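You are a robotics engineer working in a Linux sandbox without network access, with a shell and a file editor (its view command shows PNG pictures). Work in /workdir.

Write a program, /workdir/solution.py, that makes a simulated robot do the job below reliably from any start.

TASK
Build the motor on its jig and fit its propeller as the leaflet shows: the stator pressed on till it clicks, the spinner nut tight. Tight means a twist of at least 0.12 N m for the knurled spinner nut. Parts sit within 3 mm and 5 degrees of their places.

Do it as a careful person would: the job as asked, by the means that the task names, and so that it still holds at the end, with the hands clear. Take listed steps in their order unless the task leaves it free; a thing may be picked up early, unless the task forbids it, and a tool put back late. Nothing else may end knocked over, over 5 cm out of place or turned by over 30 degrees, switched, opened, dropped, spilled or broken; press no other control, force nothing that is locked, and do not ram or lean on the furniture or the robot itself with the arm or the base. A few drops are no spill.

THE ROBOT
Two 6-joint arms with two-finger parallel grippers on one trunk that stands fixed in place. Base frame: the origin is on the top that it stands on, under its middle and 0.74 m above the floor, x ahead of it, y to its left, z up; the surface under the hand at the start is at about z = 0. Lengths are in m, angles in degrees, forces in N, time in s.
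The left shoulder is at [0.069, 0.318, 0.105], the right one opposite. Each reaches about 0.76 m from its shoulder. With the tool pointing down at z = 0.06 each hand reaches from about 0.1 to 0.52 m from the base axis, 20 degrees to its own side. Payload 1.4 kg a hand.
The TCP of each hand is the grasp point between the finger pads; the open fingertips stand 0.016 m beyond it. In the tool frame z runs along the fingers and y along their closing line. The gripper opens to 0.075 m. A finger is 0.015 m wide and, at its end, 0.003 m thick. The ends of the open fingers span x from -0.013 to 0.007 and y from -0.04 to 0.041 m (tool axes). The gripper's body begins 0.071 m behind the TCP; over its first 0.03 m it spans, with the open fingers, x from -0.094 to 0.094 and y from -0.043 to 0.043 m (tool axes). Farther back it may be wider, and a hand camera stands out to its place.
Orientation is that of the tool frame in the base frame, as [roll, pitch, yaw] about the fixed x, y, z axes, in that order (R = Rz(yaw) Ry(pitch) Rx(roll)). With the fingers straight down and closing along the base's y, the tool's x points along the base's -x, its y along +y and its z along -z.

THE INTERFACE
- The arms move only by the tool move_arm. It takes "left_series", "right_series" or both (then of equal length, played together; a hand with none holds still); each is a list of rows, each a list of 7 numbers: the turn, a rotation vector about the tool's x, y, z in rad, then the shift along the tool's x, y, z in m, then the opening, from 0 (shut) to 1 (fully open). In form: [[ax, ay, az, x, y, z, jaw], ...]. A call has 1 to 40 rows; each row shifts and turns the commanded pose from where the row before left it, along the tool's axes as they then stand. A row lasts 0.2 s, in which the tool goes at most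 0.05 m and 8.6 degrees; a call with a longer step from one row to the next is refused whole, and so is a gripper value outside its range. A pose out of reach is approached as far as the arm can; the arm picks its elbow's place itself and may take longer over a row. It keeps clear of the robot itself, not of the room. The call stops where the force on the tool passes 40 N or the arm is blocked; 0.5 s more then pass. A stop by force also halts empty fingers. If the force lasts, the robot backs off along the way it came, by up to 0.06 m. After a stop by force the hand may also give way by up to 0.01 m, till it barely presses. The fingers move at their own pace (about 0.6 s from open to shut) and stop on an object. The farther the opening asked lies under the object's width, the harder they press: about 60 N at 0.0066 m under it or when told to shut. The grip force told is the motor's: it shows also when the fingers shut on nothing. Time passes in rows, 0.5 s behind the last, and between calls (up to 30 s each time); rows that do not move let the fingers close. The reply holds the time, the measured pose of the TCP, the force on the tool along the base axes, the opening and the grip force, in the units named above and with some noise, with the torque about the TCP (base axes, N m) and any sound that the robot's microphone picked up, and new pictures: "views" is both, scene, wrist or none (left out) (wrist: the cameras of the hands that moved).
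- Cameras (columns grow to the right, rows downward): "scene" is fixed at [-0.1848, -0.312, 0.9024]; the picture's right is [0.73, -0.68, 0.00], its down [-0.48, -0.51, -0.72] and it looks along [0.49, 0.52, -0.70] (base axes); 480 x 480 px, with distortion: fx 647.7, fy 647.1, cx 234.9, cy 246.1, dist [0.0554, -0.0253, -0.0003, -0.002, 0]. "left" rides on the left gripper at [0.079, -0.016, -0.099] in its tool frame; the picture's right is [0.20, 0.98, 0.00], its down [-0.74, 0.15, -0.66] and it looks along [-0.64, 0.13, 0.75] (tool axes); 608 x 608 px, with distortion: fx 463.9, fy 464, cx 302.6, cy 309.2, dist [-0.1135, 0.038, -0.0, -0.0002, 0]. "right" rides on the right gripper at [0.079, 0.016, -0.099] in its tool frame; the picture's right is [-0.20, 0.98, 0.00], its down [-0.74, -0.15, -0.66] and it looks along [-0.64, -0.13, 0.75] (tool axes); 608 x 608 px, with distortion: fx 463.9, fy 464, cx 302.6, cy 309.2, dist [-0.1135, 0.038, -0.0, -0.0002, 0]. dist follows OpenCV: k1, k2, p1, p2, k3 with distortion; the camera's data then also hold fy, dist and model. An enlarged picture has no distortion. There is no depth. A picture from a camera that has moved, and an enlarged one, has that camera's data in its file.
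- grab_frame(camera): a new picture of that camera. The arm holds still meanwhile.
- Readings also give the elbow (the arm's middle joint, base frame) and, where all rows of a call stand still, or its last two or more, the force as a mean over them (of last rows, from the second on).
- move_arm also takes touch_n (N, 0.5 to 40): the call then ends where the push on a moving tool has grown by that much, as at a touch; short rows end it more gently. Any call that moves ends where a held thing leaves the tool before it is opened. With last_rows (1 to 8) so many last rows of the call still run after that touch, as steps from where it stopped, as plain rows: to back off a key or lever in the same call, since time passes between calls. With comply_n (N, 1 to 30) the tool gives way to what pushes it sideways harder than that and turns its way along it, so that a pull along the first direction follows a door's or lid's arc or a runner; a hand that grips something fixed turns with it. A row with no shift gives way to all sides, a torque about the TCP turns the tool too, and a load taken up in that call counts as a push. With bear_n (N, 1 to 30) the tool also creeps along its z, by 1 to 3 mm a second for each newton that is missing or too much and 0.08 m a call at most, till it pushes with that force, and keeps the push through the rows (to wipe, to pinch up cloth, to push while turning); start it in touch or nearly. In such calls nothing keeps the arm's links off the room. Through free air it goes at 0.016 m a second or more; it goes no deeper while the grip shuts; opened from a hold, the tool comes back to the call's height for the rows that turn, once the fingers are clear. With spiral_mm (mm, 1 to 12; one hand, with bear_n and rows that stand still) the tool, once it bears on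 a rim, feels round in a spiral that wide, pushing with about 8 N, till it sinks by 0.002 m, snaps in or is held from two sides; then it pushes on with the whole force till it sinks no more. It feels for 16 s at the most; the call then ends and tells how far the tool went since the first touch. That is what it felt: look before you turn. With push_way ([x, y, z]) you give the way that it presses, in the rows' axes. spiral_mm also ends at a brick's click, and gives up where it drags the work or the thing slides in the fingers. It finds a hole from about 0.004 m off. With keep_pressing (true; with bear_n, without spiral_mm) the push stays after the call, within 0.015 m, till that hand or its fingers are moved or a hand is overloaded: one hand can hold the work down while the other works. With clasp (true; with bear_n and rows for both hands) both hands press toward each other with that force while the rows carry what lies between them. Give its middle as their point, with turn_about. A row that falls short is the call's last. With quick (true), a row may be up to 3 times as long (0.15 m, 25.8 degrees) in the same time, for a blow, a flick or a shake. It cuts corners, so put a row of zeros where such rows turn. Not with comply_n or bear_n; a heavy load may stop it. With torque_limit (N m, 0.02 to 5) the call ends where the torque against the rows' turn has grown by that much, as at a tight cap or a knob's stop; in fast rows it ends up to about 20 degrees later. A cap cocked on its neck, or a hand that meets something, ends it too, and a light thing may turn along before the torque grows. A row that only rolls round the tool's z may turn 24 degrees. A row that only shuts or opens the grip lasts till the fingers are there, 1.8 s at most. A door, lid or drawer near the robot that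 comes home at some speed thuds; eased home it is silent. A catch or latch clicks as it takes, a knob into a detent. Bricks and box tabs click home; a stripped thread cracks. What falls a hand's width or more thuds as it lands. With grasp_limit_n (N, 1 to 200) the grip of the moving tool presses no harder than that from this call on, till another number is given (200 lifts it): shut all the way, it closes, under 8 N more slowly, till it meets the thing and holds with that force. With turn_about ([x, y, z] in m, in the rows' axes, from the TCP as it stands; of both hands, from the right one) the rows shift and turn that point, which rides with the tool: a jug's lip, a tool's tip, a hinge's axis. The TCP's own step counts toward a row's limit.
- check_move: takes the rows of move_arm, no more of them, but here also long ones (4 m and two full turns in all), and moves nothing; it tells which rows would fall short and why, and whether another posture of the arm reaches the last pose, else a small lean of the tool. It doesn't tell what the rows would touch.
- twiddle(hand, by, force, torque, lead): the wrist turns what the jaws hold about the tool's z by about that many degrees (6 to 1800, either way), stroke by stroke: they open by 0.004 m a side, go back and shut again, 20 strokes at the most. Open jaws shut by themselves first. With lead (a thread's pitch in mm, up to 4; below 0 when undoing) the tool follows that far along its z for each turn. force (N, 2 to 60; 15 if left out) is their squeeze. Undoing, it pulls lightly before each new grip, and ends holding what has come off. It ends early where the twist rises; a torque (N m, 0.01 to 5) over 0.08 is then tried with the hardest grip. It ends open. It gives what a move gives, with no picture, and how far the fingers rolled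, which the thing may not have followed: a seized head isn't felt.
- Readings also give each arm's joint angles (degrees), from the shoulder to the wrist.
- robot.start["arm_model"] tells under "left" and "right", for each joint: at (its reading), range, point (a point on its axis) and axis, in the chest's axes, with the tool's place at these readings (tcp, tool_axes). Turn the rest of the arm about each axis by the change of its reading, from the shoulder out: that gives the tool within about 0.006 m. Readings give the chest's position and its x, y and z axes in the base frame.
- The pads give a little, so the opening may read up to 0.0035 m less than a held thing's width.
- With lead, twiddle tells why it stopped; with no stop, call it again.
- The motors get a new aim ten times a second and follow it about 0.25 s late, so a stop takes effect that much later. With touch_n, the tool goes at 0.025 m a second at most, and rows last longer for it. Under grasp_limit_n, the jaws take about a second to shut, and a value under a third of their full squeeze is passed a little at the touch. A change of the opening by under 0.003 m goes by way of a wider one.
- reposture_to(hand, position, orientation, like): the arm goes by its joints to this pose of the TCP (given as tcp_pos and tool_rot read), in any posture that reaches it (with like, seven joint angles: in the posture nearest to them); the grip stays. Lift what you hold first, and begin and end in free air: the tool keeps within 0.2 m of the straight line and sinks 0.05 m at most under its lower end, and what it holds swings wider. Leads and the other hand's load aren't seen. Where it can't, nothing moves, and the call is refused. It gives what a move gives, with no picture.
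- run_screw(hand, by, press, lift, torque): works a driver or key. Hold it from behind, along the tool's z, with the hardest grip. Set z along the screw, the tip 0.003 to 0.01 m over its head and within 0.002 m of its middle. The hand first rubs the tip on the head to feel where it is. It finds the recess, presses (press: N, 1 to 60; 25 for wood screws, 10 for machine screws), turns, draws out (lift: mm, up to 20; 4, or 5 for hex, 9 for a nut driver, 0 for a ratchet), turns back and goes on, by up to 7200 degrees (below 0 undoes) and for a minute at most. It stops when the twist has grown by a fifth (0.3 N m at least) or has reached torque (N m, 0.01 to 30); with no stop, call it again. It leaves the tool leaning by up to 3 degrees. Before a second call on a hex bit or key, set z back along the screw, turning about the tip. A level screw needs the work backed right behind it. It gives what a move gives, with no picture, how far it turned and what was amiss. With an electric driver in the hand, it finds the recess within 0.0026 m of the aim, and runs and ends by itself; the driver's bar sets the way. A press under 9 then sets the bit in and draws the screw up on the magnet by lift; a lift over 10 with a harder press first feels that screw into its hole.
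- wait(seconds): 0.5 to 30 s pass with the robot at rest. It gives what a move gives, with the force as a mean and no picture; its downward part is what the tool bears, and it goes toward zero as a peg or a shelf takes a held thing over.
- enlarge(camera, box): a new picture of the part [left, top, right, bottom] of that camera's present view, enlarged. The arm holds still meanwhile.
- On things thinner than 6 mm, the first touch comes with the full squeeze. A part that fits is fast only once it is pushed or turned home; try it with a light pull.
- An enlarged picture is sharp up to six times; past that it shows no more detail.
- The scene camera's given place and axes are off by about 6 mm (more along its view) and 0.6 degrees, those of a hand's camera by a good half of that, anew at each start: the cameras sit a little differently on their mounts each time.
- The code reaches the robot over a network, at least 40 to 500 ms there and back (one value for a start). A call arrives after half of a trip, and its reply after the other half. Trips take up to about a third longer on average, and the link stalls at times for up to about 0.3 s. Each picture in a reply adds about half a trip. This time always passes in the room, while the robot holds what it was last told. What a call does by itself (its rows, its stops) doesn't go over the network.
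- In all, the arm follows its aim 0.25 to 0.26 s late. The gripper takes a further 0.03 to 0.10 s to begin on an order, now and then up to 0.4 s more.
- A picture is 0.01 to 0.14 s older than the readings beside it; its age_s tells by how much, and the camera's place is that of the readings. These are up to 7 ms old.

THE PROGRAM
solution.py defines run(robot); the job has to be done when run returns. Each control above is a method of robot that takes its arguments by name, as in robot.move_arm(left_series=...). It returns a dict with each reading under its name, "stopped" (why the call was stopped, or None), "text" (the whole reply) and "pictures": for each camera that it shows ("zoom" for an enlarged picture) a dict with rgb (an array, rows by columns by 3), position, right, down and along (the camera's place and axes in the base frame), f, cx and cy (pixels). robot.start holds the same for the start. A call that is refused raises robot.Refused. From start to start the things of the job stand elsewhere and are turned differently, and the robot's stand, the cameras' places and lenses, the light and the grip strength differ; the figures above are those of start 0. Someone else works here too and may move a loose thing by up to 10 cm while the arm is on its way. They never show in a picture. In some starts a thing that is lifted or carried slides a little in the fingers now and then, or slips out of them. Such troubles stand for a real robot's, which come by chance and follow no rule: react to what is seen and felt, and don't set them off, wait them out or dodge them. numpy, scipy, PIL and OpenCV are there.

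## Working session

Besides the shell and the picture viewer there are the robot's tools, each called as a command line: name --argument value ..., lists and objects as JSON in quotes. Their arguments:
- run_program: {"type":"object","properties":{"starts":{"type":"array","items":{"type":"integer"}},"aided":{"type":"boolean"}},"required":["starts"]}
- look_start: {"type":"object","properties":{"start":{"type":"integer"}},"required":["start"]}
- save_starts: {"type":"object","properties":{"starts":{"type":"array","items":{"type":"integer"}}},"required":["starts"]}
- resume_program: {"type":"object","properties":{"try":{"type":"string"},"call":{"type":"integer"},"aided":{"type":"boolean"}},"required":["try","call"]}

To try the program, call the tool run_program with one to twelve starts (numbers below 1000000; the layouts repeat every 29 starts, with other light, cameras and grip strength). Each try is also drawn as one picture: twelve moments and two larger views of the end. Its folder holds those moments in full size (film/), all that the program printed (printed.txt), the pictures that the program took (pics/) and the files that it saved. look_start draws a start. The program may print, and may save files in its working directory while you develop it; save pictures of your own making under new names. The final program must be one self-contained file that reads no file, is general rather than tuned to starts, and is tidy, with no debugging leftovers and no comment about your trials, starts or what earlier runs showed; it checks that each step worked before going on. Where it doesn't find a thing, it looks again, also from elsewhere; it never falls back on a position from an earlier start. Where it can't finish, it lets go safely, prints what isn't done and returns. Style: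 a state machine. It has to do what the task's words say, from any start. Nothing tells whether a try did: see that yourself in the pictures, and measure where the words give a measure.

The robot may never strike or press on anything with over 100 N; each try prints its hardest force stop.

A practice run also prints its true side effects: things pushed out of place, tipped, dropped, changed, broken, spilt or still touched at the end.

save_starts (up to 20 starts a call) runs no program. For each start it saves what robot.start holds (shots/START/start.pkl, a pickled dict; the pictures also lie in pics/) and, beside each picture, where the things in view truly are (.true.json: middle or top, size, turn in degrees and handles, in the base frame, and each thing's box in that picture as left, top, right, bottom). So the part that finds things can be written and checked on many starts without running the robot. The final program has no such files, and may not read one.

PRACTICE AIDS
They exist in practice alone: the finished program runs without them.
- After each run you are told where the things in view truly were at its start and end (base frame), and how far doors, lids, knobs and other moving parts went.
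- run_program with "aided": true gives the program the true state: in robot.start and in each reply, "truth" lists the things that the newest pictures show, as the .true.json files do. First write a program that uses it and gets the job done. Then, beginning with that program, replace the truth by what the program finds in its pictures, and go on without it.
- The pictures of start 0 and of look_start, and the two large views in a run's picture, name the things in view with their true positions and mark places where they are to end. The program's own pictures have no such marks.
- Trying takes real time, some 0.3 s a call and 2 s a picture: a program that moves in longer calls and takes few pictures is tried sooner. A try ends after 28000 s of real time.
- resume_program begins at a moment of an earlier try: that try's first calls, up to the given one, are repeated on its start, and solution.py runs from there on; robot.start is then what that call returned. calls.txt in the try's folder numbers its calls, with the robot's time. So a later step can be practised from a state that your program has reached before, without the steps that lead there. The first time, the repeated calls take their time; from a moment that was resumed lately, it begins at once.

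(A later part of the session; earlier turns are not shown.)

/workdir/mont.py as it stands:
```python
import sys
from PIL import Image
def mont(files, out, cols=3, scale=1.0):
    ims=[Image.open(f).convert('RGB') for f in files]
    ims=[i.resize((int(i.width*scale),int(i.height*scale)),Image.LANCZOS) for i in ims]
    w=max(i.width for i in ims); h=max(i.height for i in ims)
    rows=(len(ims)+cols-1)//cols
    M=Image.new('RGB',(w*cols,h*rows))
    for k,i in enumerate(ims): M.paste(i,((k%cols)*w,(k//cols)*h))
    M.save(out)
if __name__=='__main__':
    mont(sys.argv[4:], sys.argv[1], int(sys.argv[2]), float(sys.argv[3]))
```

View /workdir/v/a.png

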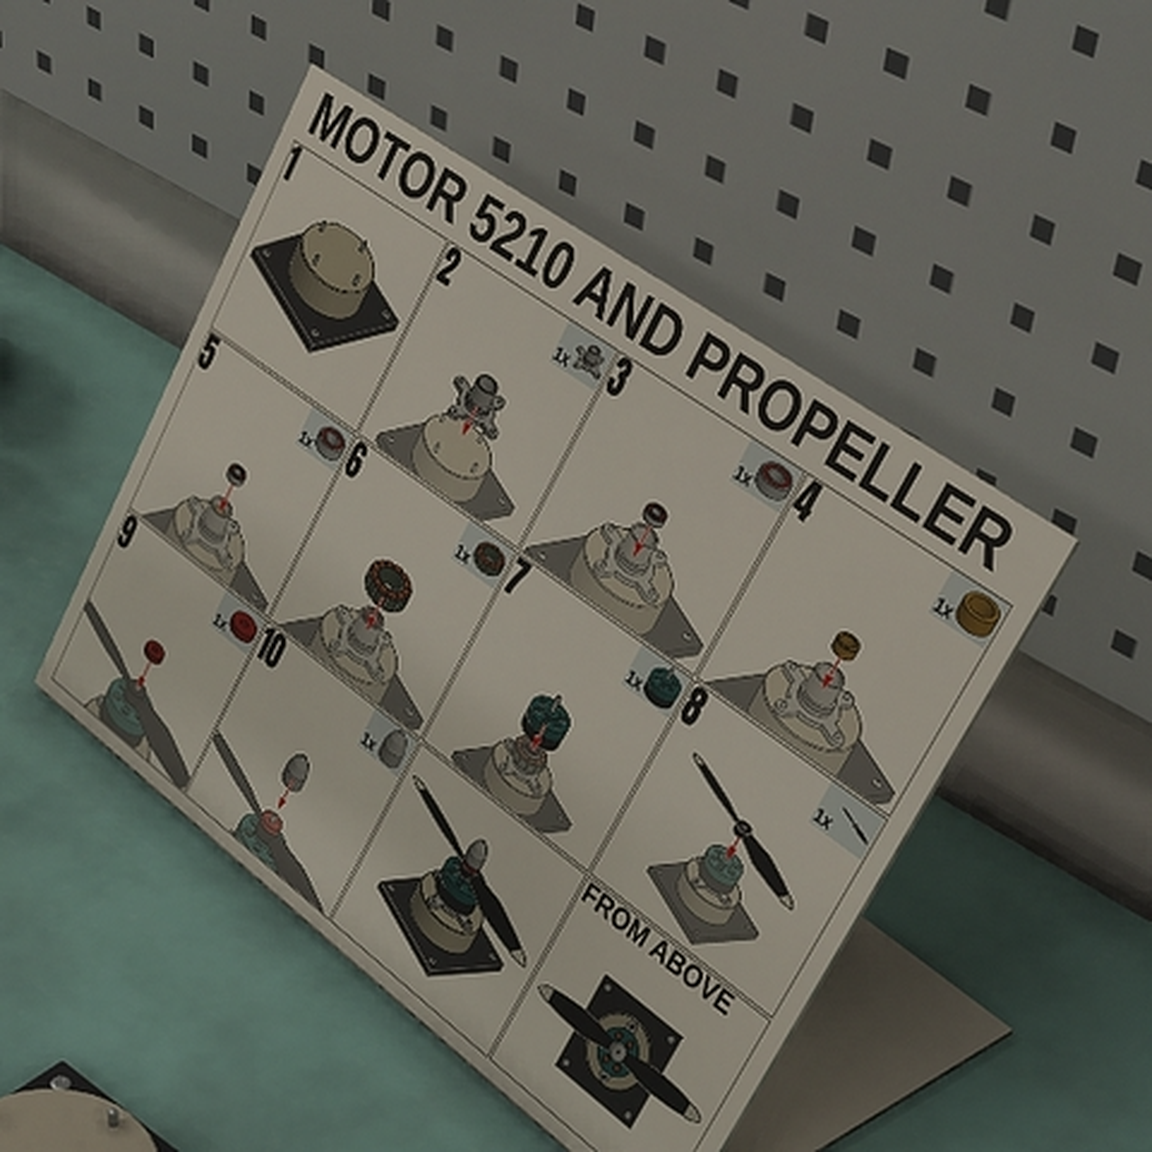

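View /workdir/v/b.png

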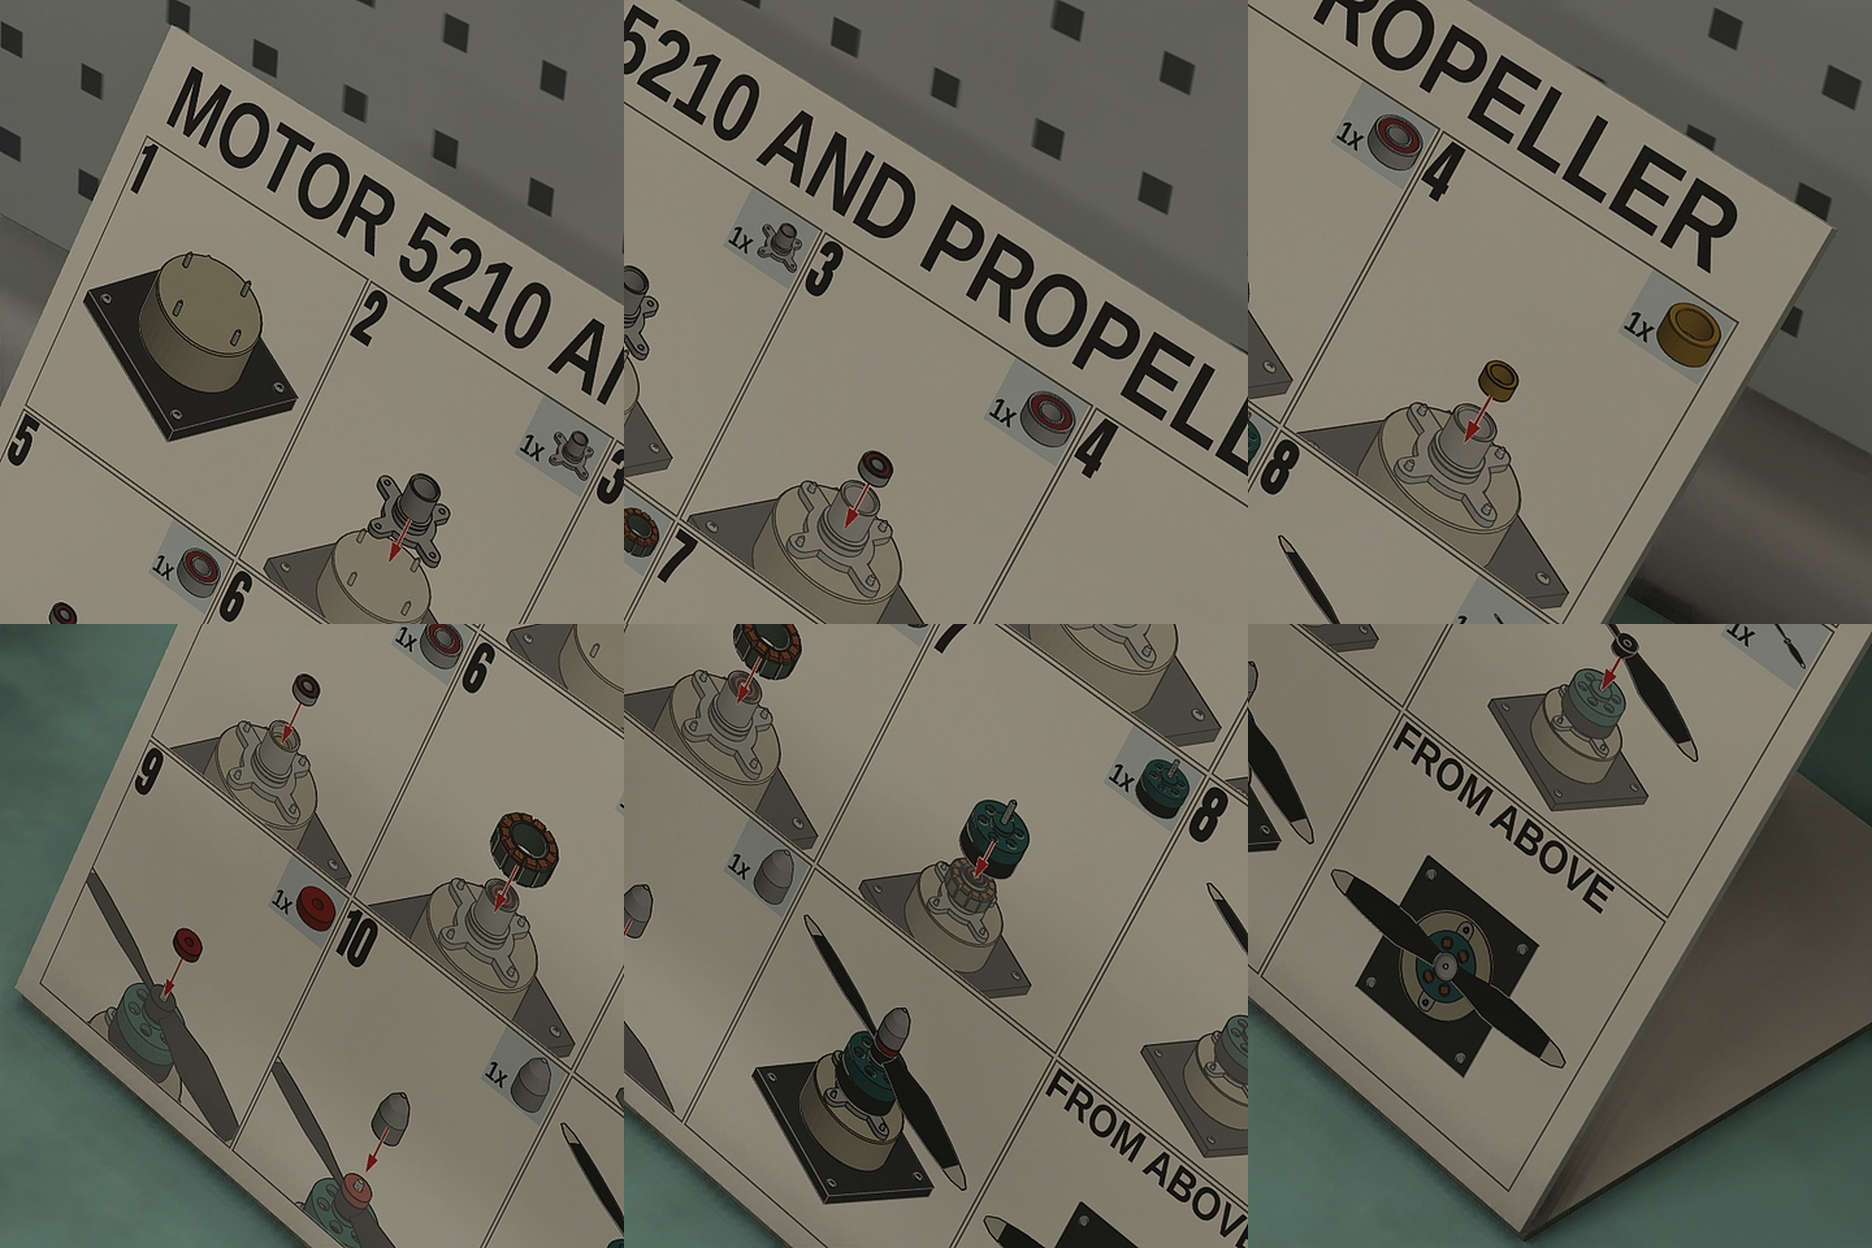

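View /workdir/v/c.png

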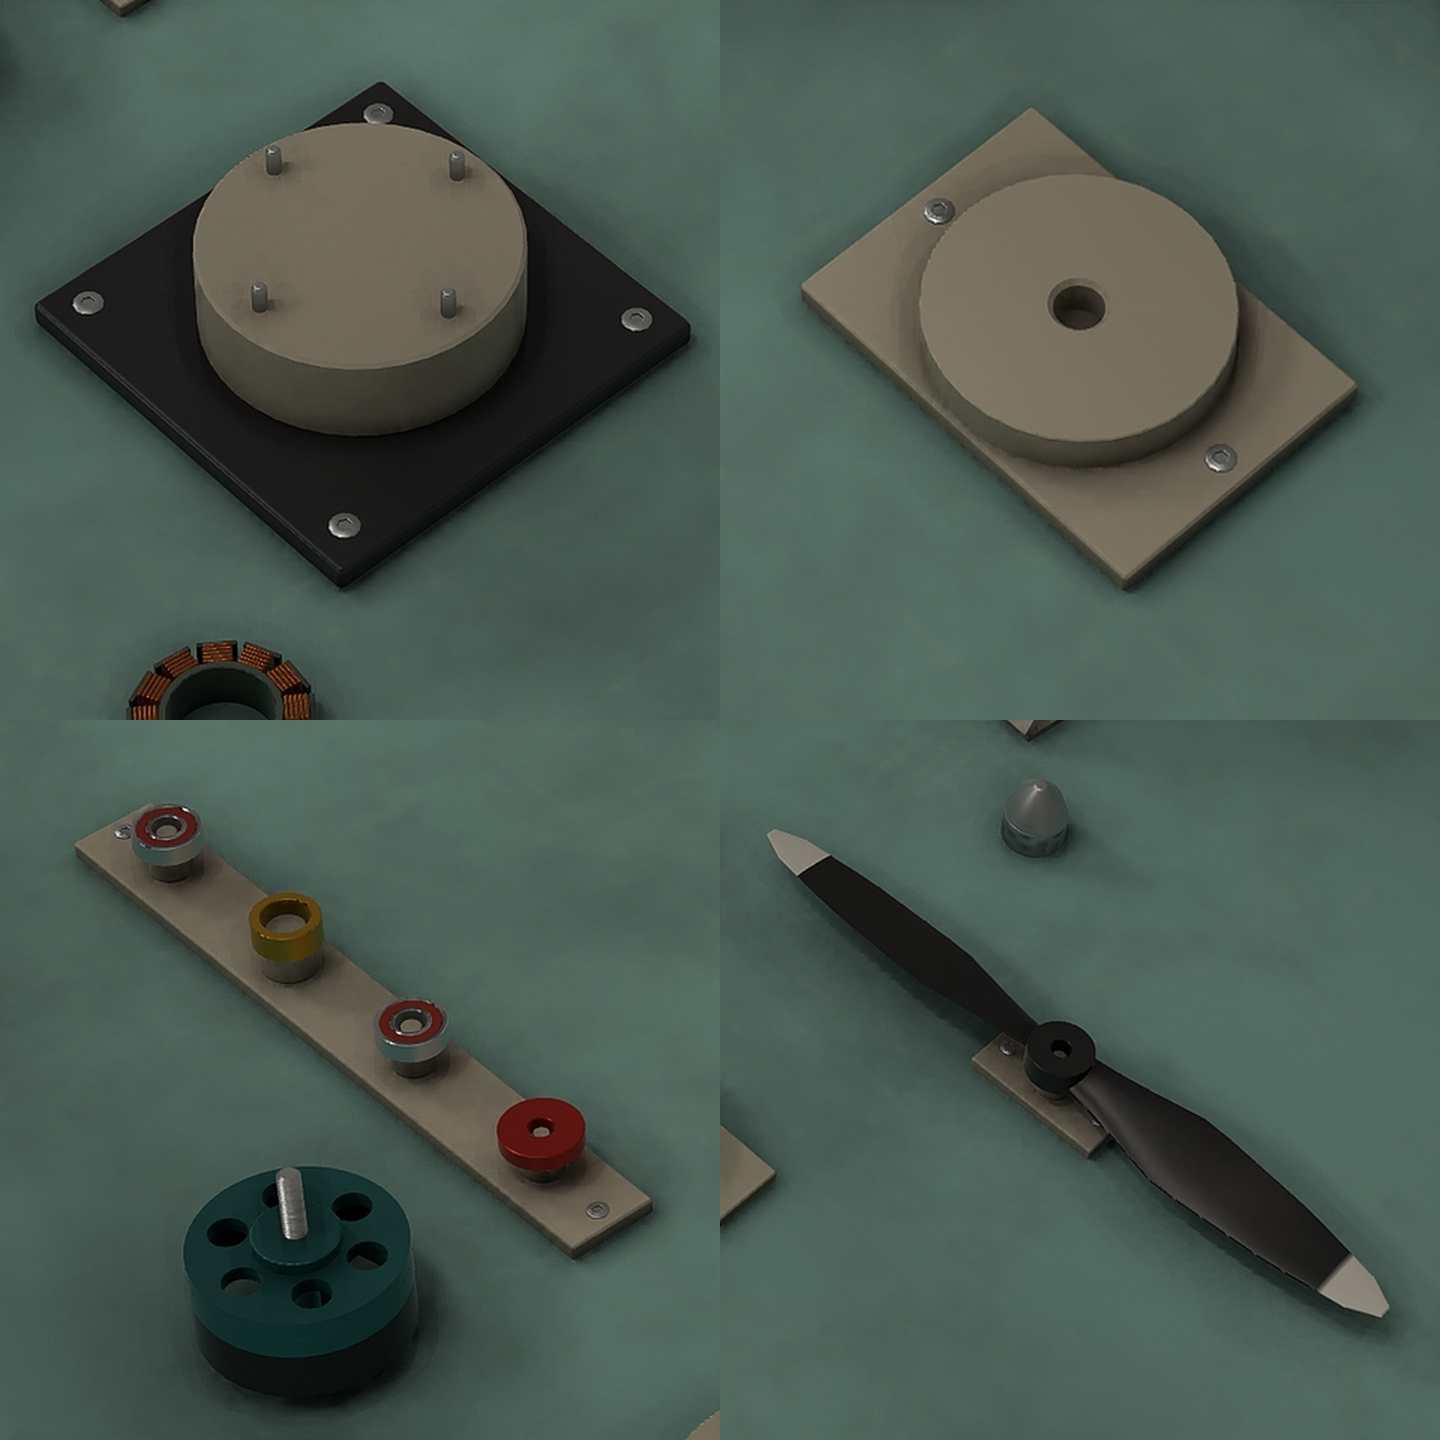

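```bash
cd /workdir && python3 mont.py v/a.png 4 1.0 shots/{1,2,3,4,5,6,7,8,9,10,11,12}/pics/000_scene.png; python3 mont.py v/b.png 4 1.0 shots/{13,14,15,16,17,18,19,0}/pics/000_scene.png; python3 - <<'EOF'
import pickle, json, numpy as np
for s in range(20):
    d=pickle.load(open(f'shots/{s}/start.pkl','rb'))
    print(s, 'L',d['left_tcp_pos'],d['left_tool_rot'],'R',d['right_tcp_pos'], 'chest',d['chest position'], 'scene',d['pictures']['scene']['position'], d['pictures']['scene']['f'])
    t=json.load(open(f'shots/{s}/pics/000_scene.true.json'))['things']
    print('    ', '; '.join(f"{x['name'].split()[-1]} {x['centre'][0]:.3f} {x['centre'][1]:.3f} {x['yaw']:.0f}" for x in t))
print(d.keys()); print({k:v for k,v in d['pictures']['left'].items() if k!='rgb'})
EOF
```

```text
0 L [0.1881, 0.6281, 0.1132] [179.6, -0.3, -179.8] R [0.3971, -0.2962, 0.1208] chest [0.0001, 0.0, 0.1052] scene [-0.1848 -0.312   0.9024] 647.7
     foot 0.279 0.699 156; bearing 0.368 0.613 -90; bearing 0.368 0.509 -90; spacer 0.368 0.561 -90; bell 0.292 0.454 -116; propeller 0.388 0.030 -90; washer 0.368 0.457 -90; stator 0.218 0.225 -7; nut 0.467 0.105 108; notes 0.658 -0.170 -78; defenders 0.618 0.780 -70
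1 L [0.3978, 0.2958, 0.1056] [-179.6, -0.6, -179.9] R [0.3976, -0.2984, 0.1211] chest [0.0, -0.0001, 0.105] scene [-0.3324  0.4279  0.8585] 627.3
     foot 0.025 0.136 79; bearing 0.318 0.213 -90; bearing 0.318 0.109 -90; spacer 0.318 0.161 -90; bell 0.155 -0.113 -108; propeller 0.338 -0.370 -90; washer 0.318 0.057 -90; stator 0.241 0.122 48; nut 0.210 -0.388 107; leaflet 0.493 -0.169 -84; defenders 0.568 0.380 -70; notes 0.608 -0.570 -78
2 L [0.3932, 0.2958, 0.1153] [-179.7, -1.8, -179.9] R [0.3975, -0.2961, 0.1206] chest [0.0, -0.0001, 0.1048] scene [-0.1169 -0.5527  0.8687] 544.6
     foot 0.174 0.050 108; bearing 0.368 0.263 -90; bearing 0.368 0.159 -90; spacer 0.368 0.211 -90; bell 0.507 -0.257 -1; propeller 0.388 -0.320 -90; washer 0.368 0.107 -90; stator 0.347 0.054 -103; nut 0.249 -0.153 36; defenders 0.618 0.430 -70; leaflet 0.604 0.068 -101
3 L [0.188, 0.6278, 0.1125] [179.7, -0.3, -179.7] R [0.3978, -0.2958, 0.1208] chest [0.0001, 0.0002, 0.1051] scene [-0.2849  0.9777  0.4604] 618.4
     foot 0.125 0.578 -70; bearing 0.320 0.546 -90; bearing 0.318 0.459 -90; spacer 0.318 0.511 -90; bell 0.398 0.170 110; propeller 0.338 -0.020 -90; washer 0.318 0.407 -90; stator 0.405 0.556 -52; nut 0.393 0.233 -98; notes 0.608 -0.220 -78; defenders 0.568 0.730 -70
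4 L [0.3959, 0.2956, 0.1149] [-179.7, -1.1, 180.0] R [0.3979, -0.2958, 0.12] chest [0.0, -0.0, 0.105] scene [ 0.0457 -0.0653  1.0307] 585.6
     foot 0.244 0.074 -68; bearing 0.367 0.251 -86; bearing 0.370 0.133 -95; spacer 0.368 0.211 -90; bell 0.467 -0.064 -98; propeller 0.388 -0.320 -90; washer 0.368 0.107 -90; stator 0.158 -0.208 -121; nut 0.338 -0.160 -89; defenders 0.618 0.430 -70; leaflet 0.647 -0.059 -90
5 L [0.3966, 0.2959, 0.1165] [-179.6, -0.9, -179.8] R [0.3959, -0.2959, 0.1224] chest [-0.0001, 0.0001, 0.105] scene [-0.0263 -0.5761  0.803 ] 481.2
     foot 0.143 0.161 -26; bearing 0.368 0.363 -90; bearing 0.368 0.259 -90; spacer 0.366 0.326 -94; bell 0.298 0.182 9; propeller 0.388 -0.220 -90; washer 0.368 0.207 -90; stator 0.190 -0.045 107; nut 0.343 -0.317 21; defenders 0.618 0.530 -70; leaflet 0.614 0.064 -96; notes 0.658 -0.420 -78
6 L [0.3983, 0.2955, 0.1159] [-179.6, -0.5, 179.9] R [0.3967, -0.296, 0.1214] chest [-0.0, -0.0, 0.105] scene [-0.1664  0.3708  0.9322] 507.7
     foot 0.017 0.121 -22; bearing 0.318 0.213 -90; bearing 0.318 0.109 -90; spacer 0.318 0.161 -90; bell 0.248 -0.236 86; propeller 0.338 -0.370 -90; washer 0.318 0.057 -90; stator 0.133 -0.024 63; nut 0.348 -0.214 -9; defenders 0.568 0.380 -70; leaflet 0.556 -0.011 -101; notes 0.608 -0.570 -78
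7 L [0.3933, 0.2964, 0.1162] [-179.7, -1.8, -179.9] R [0.3972, -0.2969, 0.121] chest [-0.0001, 0.0001, 0.105] scene [-0.1304  1.1996  0.5855] 647.7
     foot 0.153 0.123 -14; bearing 0.368 0.413 -90; bearing 0.368 0.309 -90; spacer 0.368 0.361 -90; bell 0.531 -0.198 -20; propeller 0.388 -0.170 -90; washer 0.368 0.257 -90; stator 0.435 0.065 -107; nut 0.403 -0.004 -139; leaflet 0.598 0.159 -88; notes 0.658 -0.370 -78; defenders 0.618 0.580 -70
8 L [0.3968, 0.2955, 0.1196] [-179.5, -0.9, -179.9] R [0.3965, -0.2956, 0.1247] chest [-0.0001, 0.0, 0.105] scene [-0.1734  0.4117  0.7918] 647.7
     foot 0.211 0.111 101; bearing 0.368 0.163 -90; bearing 0.365 0.075 -92; spacer 0.368 0.111 -90; bell 0.447 -0.086 -133; propeller 0.388 -0.420 -90; washer 0.368 0.007 -90; stator 0.165 -0.215 -2; defenders 0.618 0.330 -70; leaflet 0.635 -0.195 -81; notes 0.658 -0.620 -78
9 L [0.1601, 0.5411, 0.1458] [179.5, -0.3, -179.7] R [0.3978, -0.296, 0.121] chest [0.0002, 0.0, 0.1051] scene [-0.3217  0.997   0.437 ] 571.2
     foot 0.118 0.512 1; bearing 0.268 0.513 -90; bearing 0.268 0.409 -90; spacer 0.268 0.461 -90; bell 0.352 -0.009 -110; propeller 0.288 -0.070 -90; washer 0.268 0.357 -90; stator 0.285 0.623 -167; nut 0.285 0.092 -68; notes 0.558 -0.270 -78; defenders 0.518 0.680 -70; leaflet 0.498 0.330 -77
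10 L [0.3973, 0.2963, 0.1153] [-179.7, -0.8, -179.9] R [0.3973, -0.296, 0.1207] chest [0.0002, 0.0002, 0.1049] scene [-0.4395  0.3739  0.6638] 600.8
     foot 0.280 -0.027 20; bearing 0.368 0.163 -90; bearing 0.368 0.059 -90; spacer 0.367 0.095 -90; bell 0.168 -0.140 116; propeller 0.388 -0.420 -90; washer 0.368 0.007 -90; stator 0.160 -0.026 -10; nut 0.164 -0.494 50; leaflet 0.554 -0.186 -81; defenders 0.618 0.330 -70; notes 0.658 -0.620 -78
11 L [0.3962, 0.2959, 0.1152] [-179.6, -1.1, -179.9] R [0.3967, -0.2966, 0.1207] chest [-0.0002, 0.0001, 0.1051] scene [0.0926 0.865  0.328 ] 497.9
     foot 0.196 0.121 -6; bearing 0.368 0.363 -90; bearing 0.368 0.259 -90; spacer 0.366 0.328 -89; bell 0.229 -0.259 -62; propeller 0.388 -0.220 -90; washer 0.368 0.207 -90; stator 0.181 -0.073 -11; nut 0.331 -0.161 61; defenders 0.618 0.530 -70; notes 0.658 -0.420 -78; leaflet 0.584 0.010 -101
12 L [0.398, 0.2961, 0.1137] [-179.7, -0.7, -179.9] R [0.3971, -0.2957, 0.1209] chest [-0.0, -0.0, 0.1051] scene [-0.2865  0.9184  0.381 ] 647.7
     foot 0.226 0.574 -36; bearing 0.368 0.513 -90; bearing 0.368 0.409 -90; spacer 0.368 0.461 -90; bell 0.445 -0.006 91; propeller 0.388 -0.070 -90; washer 0.368 0.357 -90; stator 0.228 0.314 146; nut 0.190 -0.042 52; leaflet 0.604 0.158 -87; notes 0.658 -0.270 -78; defenders 0.618 0.680 -70
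13 L [0.3981, 0.2959, 0.1177] [-179.7, -0.7, -179.9] R [0.307, -0.2962, 0.2929] chest [-0.0001, 0.0, 0.105] scene [0.1683 0.9706 0.3609] 619.9
     foot 0.417 0.400 135; bearing 0.588 0.279 -135; bearing 0.514 0.206 -135; spacer 0.551 0.243 -135; bell 0.392 0.171 -44; propeller 0.190 -0.147 -135; washer 0.477 0.169 -135; stator 0.323 0.223 34; nut 0.100 0.070 116; leaflet 0.432 -0.164 -122; notes 0.239 -0.479 -123
14 L [0.3957, 0.2959, 0.1154] [-179.6, -1.2, -179.9] R [0.3978, -0.2963, 0.1205] chest [0.0001, 0.0001, 0.105] scene [-0.2917  0.3909  0.7753] 647.7
     foot 0.247 0.181 178; bearing 0.370 0.250 -89; bearing 0.368 0.159 -90; spacer 0.368 0.211 -90; bell 0.188 -0.051 -176; propeller 0.388 -0.320 -90; washer 0.368 0.107 -90; stator 0.420 -0.133 -81; nut 0.339 -0.201 162; defenders 0.618 0.430 -70; leaflet 0.564 -0.116 -90; notes 0.658 -0.520 -78
15 L [0.1878, 0.628, 0.1121] [179.6, -0.4, -179.8] R [0.3976, -0.2958, 0.1207] chest [0.0001, -0.0, 0.1051] scene [-0.0864 -0.4154  0.9265] 574.8
     foot 0.162 0.478 -179; bearing 0.318 0.513 -90; bearing 0.318 0.409 -90; spacer 0.318 0.461 -90; bell 0.105 -0.030 -161; propeller 0.338 -0.070 -90; washer 0.318 0.357 -90; stator 0.140 0.379 -123; nut 0.401 0.112 -29; notes 0.608 -0.270 -78; defenders 0.568 0.680 -70; leaflet 0.555 0.105 -88
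16 L [0.3959, 0.2958, 0.1145] [-179.6, -1.2, -180.0] R [0.3977, -0.2957, 0.1201] chest [0.0, -0.0002, 0.1049] scene [-0.4298  0.3412  0.6229] 573.2
     foot 0.175 -0.054 170; bearing 0.368 0.263 -90; bearing 0.368 0.159 -90; spacer 0.368 0.211 -82; bell 0.456 -0.242 -165; propeller 0.388 -0.320 -90; washer 0.368 0.107 -90; nut 0.230 -0.150 155; defenders 0.618 0.430 -70; leaflet 0.618 0.060 -76; notes 0.658 -0.520 -78
17 L [0.397, 0.2956, 0.1153] [-179.6, -0.8, 180.0] R [0.3967, -0.2957, 0.1209] chest [0.0, 0.0, 0.1049] scene [-0.0579 -0.5642  0.819 ] 492.8
     foot 0.201 0.159 77; bearing 0.368 0.363 -90; bearing 0.368 0.259 -90; spacer 0.368 0.311 -90; bell 0.138 -0.012 -131; propeller 0.388 -0.220 -90; washer 0.371 0.221 -84; stator 0.278 -0.046 24; nut 0.232 -0.291 -18; defenders 0.618 0.530 -70; notes 0.658 -0.420 -78; leaflet 0.578 0.017 -98
18 L [0.1885, 0.6283, 0.1133] [179.5, -0.2, -179.8] R [0.3974, -0.2964, 0.121] chest [0.0001, -0.0001, 0.105] scene [-0.3692  0.9587  0.4304] 518.4
     foot 0.095 0.564 -3; bearing 0.368 0.563 -90; bearing 0.364 0.476 -87; spacer 0.368 0.511 -90; bell 0.181 0.067 -26; propeller 0.388 -0.020 -90; washer 0.368 0.407 -90; stator 0.194 0.208 -114; nut 0.447 0.122 -116; notes 0.658 -0.220 -78; defenders 0.618 0.730 -70
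19 L [0.1881, 0.6281, 0.1134] [179.6, -0.2, -179.8] R [0.3976, -0.2965, 0.121] chest [-0.0001, -0.0001, 0.105] scene [-0.2423  0.9093  0.4011] 632.9
     foot 0.422 0.486 109; bearing 0.318 0.563 -90; bearing 0.318 0.459 -87; spacer 0.318 0.511 -90; bell 0.408 0.274 158; propeller 0.338 -0.020 -90; washer 0.322 0.422 -88; stator 0.161 0.454 -123; nut 0.189 -0.067 94; notes 0.608 -0.220 -78; defenders 0.568 0.730 -70
dict_keys(['stopped', 'text', 't', 'left_tcp_pos', 'left_tool_rot', 'left_contact_force', 'left_wrist_torque', 'left_grip_width', 'left_finger_force', 'left_joint angles', 'left_elbow', 'right_tcp_pos', 'right_tool_rot', 'right_contact_force', 'right_wrist_torque', 'right_grip_width', 'right_finger_force', 'right_joint angles', 'right_elbow', 'chest position', 'chest axes', 'pictures', 'arm_model'])
{'position': array([0.1097, 0.611 , 0.2132]), 'right': array([-0.2059,  0.9785,  0.0092]), 'down': array([0.742 , 0.15  , 0.6534]), 'along': array([ 0.6381,  0.1413, -0.7569]), 'f': 463.9, 'cx': 302.6, 'cy': 309.2, 'fy': 464.0, 'dist': array([-0.1135,  0.038 , -0.    , -0.0002,  0.    ]), 'model': 'radial', 'age_s': 0.071}
```

View /workdir/v/a.png

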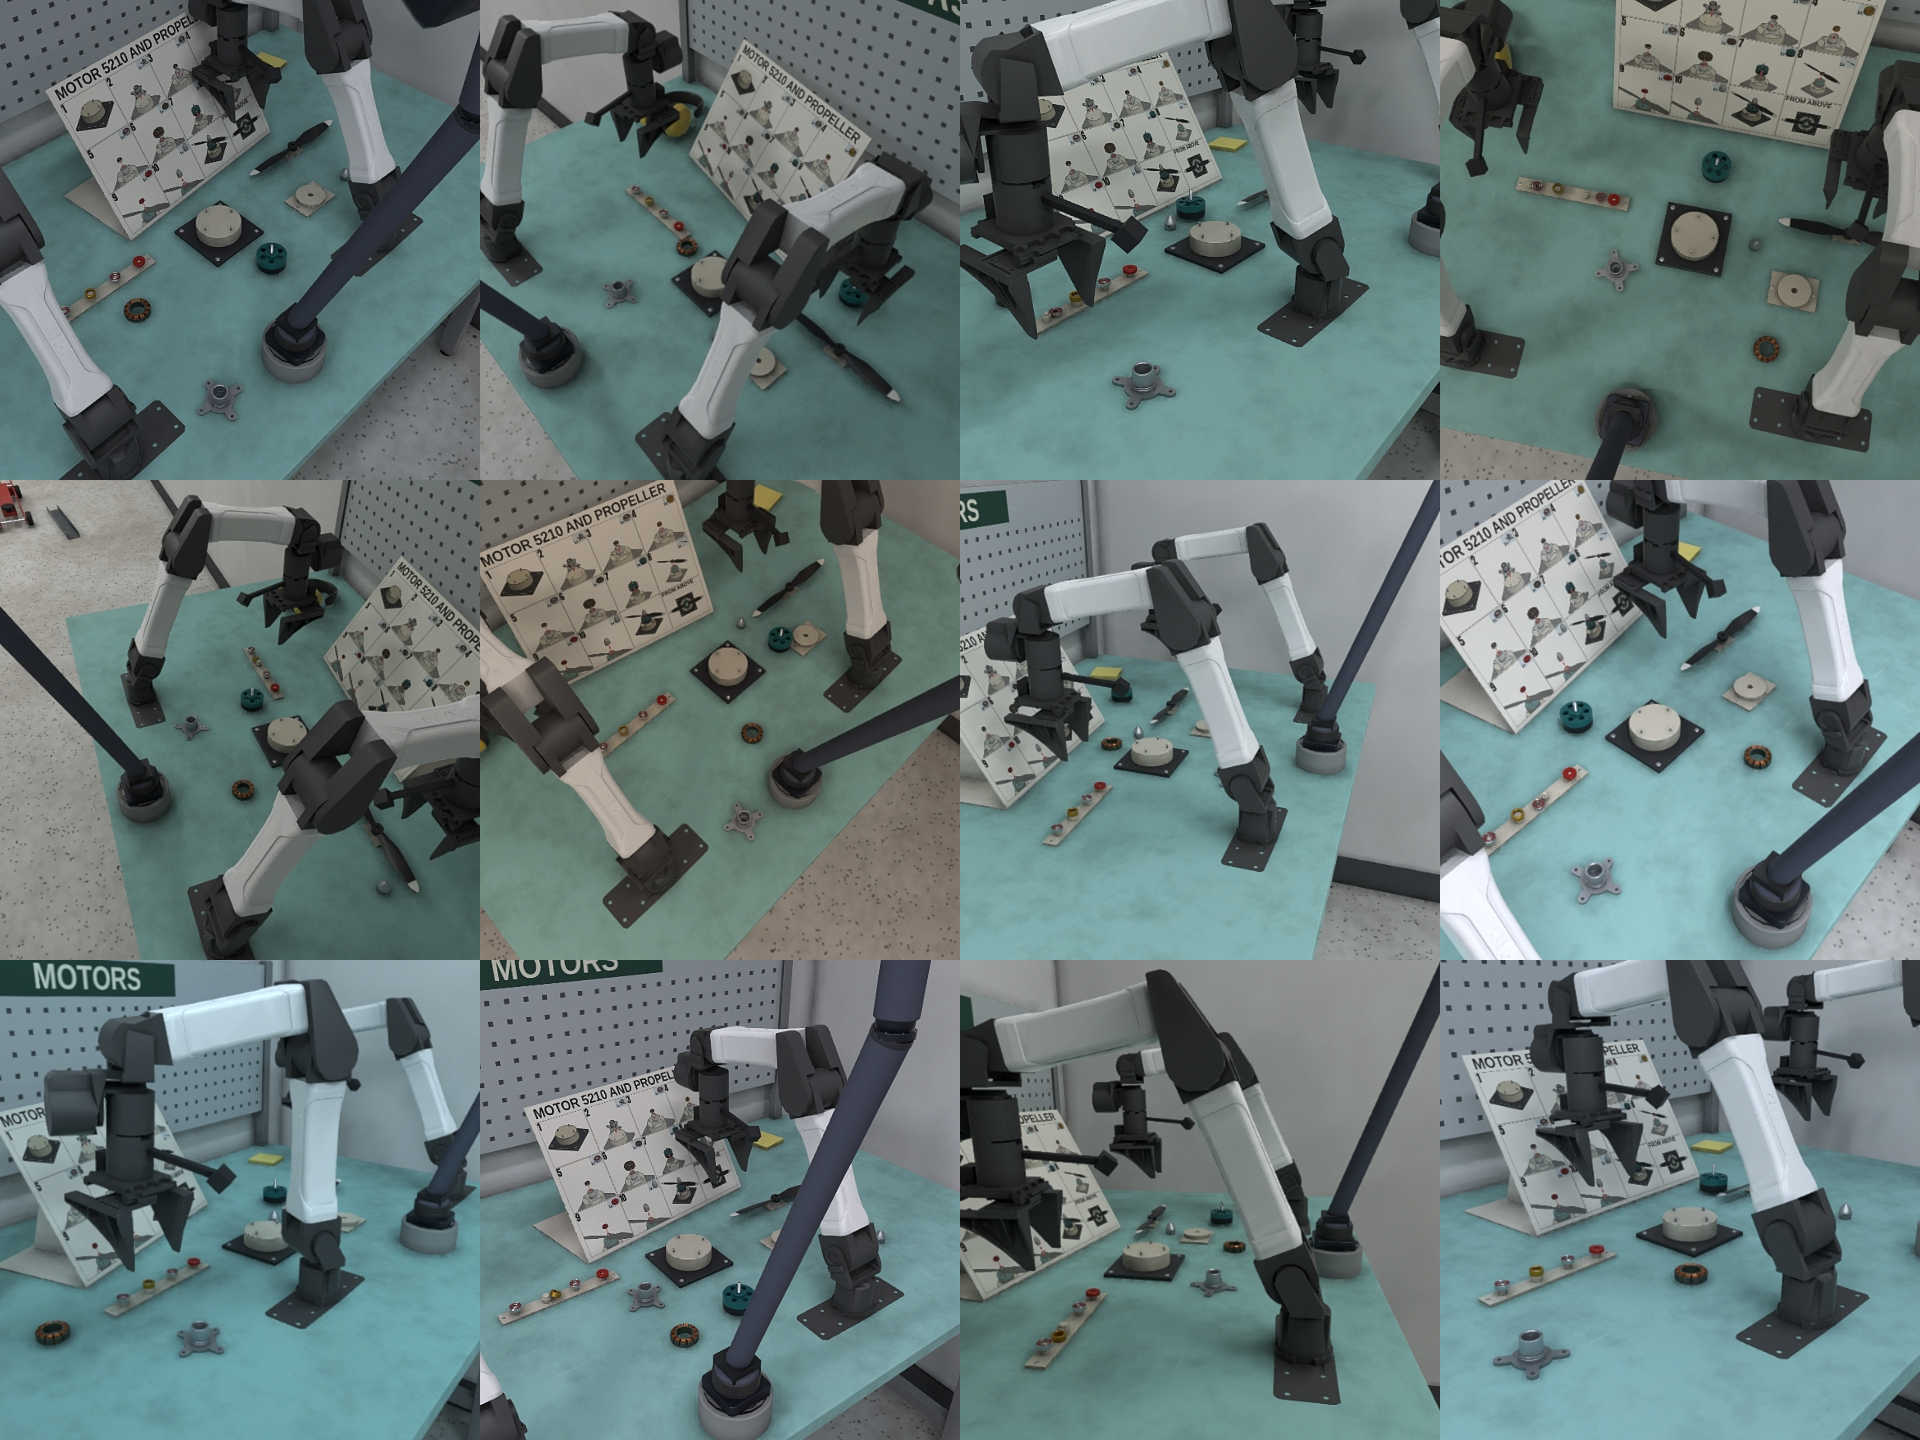

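View /workdir/v/b.png

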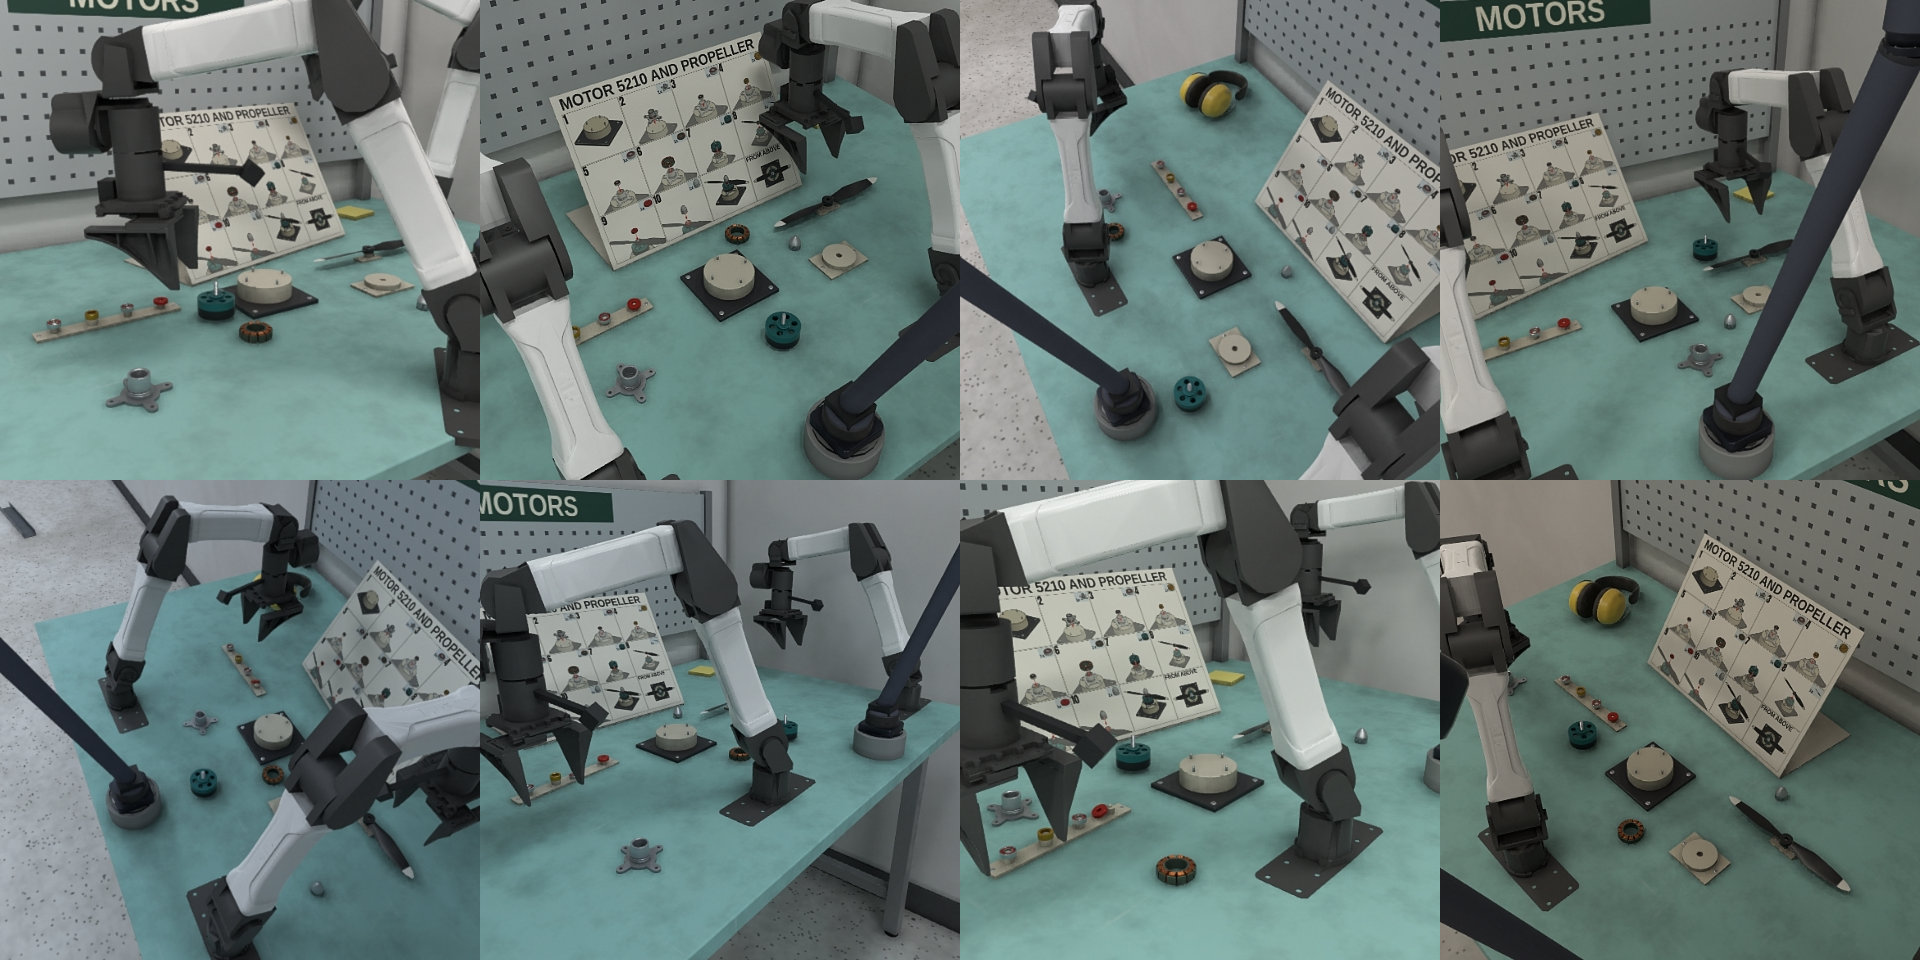

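```bash
cd /workdir && python3 - <<'EOF'
import pickle, json, numpy as np
for s in range(20):
    t=json.load(open(f'shots/{s}/pics/000_scene.true.json'))['things']
    out=[]
    for x in t:
        n=x['name'].split()[-1]
        if n in('notes','defenders'): continue
        if n=='leaflet' : 
            if s<3: out.append(str(x))
            continue
        if x['tilt']>0 or (n in('bearing','spacer','washer') and x['foot_top_z'][0]<0.013) or s==0:
            out.append(f"{n} z{x['foot_top_z']} tilt{x['tilt']} ")
    print(s,'; '.join(out))
for s in (0,1,5,9,13):
    d=pickle.load(open(f'shots/{s}/start.pkl','rb'))
    for c in('left','right'):
        p=d['pictures'][c]; print(s,c,p['f'],p['cx'],p['cy'],p['dist'])
EOF
python3 mont.py v/a.png 4 0.75 shots/{1,4,5,9,10,11,13,19}/pics/000_left.png
```

```text
0 foot z[0.0, 0.028] tilt0 ; bearing z[0.014, 0.02] tilt0 ; bearing z[0.014, 0.02] tilt0 ; spacer z[0.014, 0.022] tilt0 ; bell z[0.0, 0.055] tilt0 ; propeller z[0.014, 0.024] tilt0 ; washer z[0.014, 0.019] tilt0 ; stator z[0.0, 0.014] tilt0 ; nut z[0.0, 0.026] tilt0 
1 {'name': 'leaflet', 'centre': [0.493, -0.169, 0.133], 'size': [0.42, 0.193, 0.265], 'yaw': -84.0, 'tilt': 0, 'foot_top_z': [0.0, 0.265], 'box': [44, 9, 271, 242]}
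2 {'name': 'leaflet', 'centre': [0.604, 0.068, 0.133], 'size': [0.42, 0.193, 0.265], 'yaw': -101.0, 'tilt': 0, 'foot_top_z': [0.0, 0.265], 'box': [208, 38, 393, 261]}
3 bearing z[0.005, 0.011] tilt0 
4 bearing z[0.003, 0.022] tilt38 ; bearing z[0.005, 0.011] tilt0 
5 spacer z[0.004, 0.023] tilt35 
6 
7 
8 bearing z[0.005, 0.011] tilt0 
9 
10 spacer z[0.004, 0.023] tilt35 
11 spacer z[0.005, 0.013] tilt0 
12 
13 
14 bearing z[0.004, 0.021] tilt34 
15 
16 
17 washer z[0.003, 0.022] tilt30 
18 bearing z[0.005, 0.011] tilt0 
19 washer z[0.004, 0.021] tilt27 
0 left 463.9 302.6 309.2 [-0.1135  0.038  -0.     -0.0002  0.    ]
0 right 463.9 302.6 309.2 [-0.1135  0.038  -0.     -0.0002  0.    ]
1 left 463.9 302.6 309.2 [-0.1135  0.038  -0.     -0.0002  0.    ]
1 right 463.9 302.6 309.2 [-0.1135  0.038  -0.     -0.0002  0.    ]
5 left 463.9 302.6 309.2 [-0.1135  0.038  -0.     -0.0002  0.    ]
5 right 463.9 302.6 309.2 [-0.1135  0.038  -0.     -0.0002  0.    ]
9 left 463.9 302.6 309.2 [-0.1135  0.038  -0.     -0.0002  0.    ]
9 right 463.9 302.6 309.2 [-0.1135  0.038  -0.     -0.0002  0.    ]
13 left 463.9 302.6 309.2 [-0.1135  0.038  -0.     -0.0002  0.    ]
13 right 463.9 302.6 309.2 [-0.1135  0.038  -0.     -0.0002  0.    ]
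```

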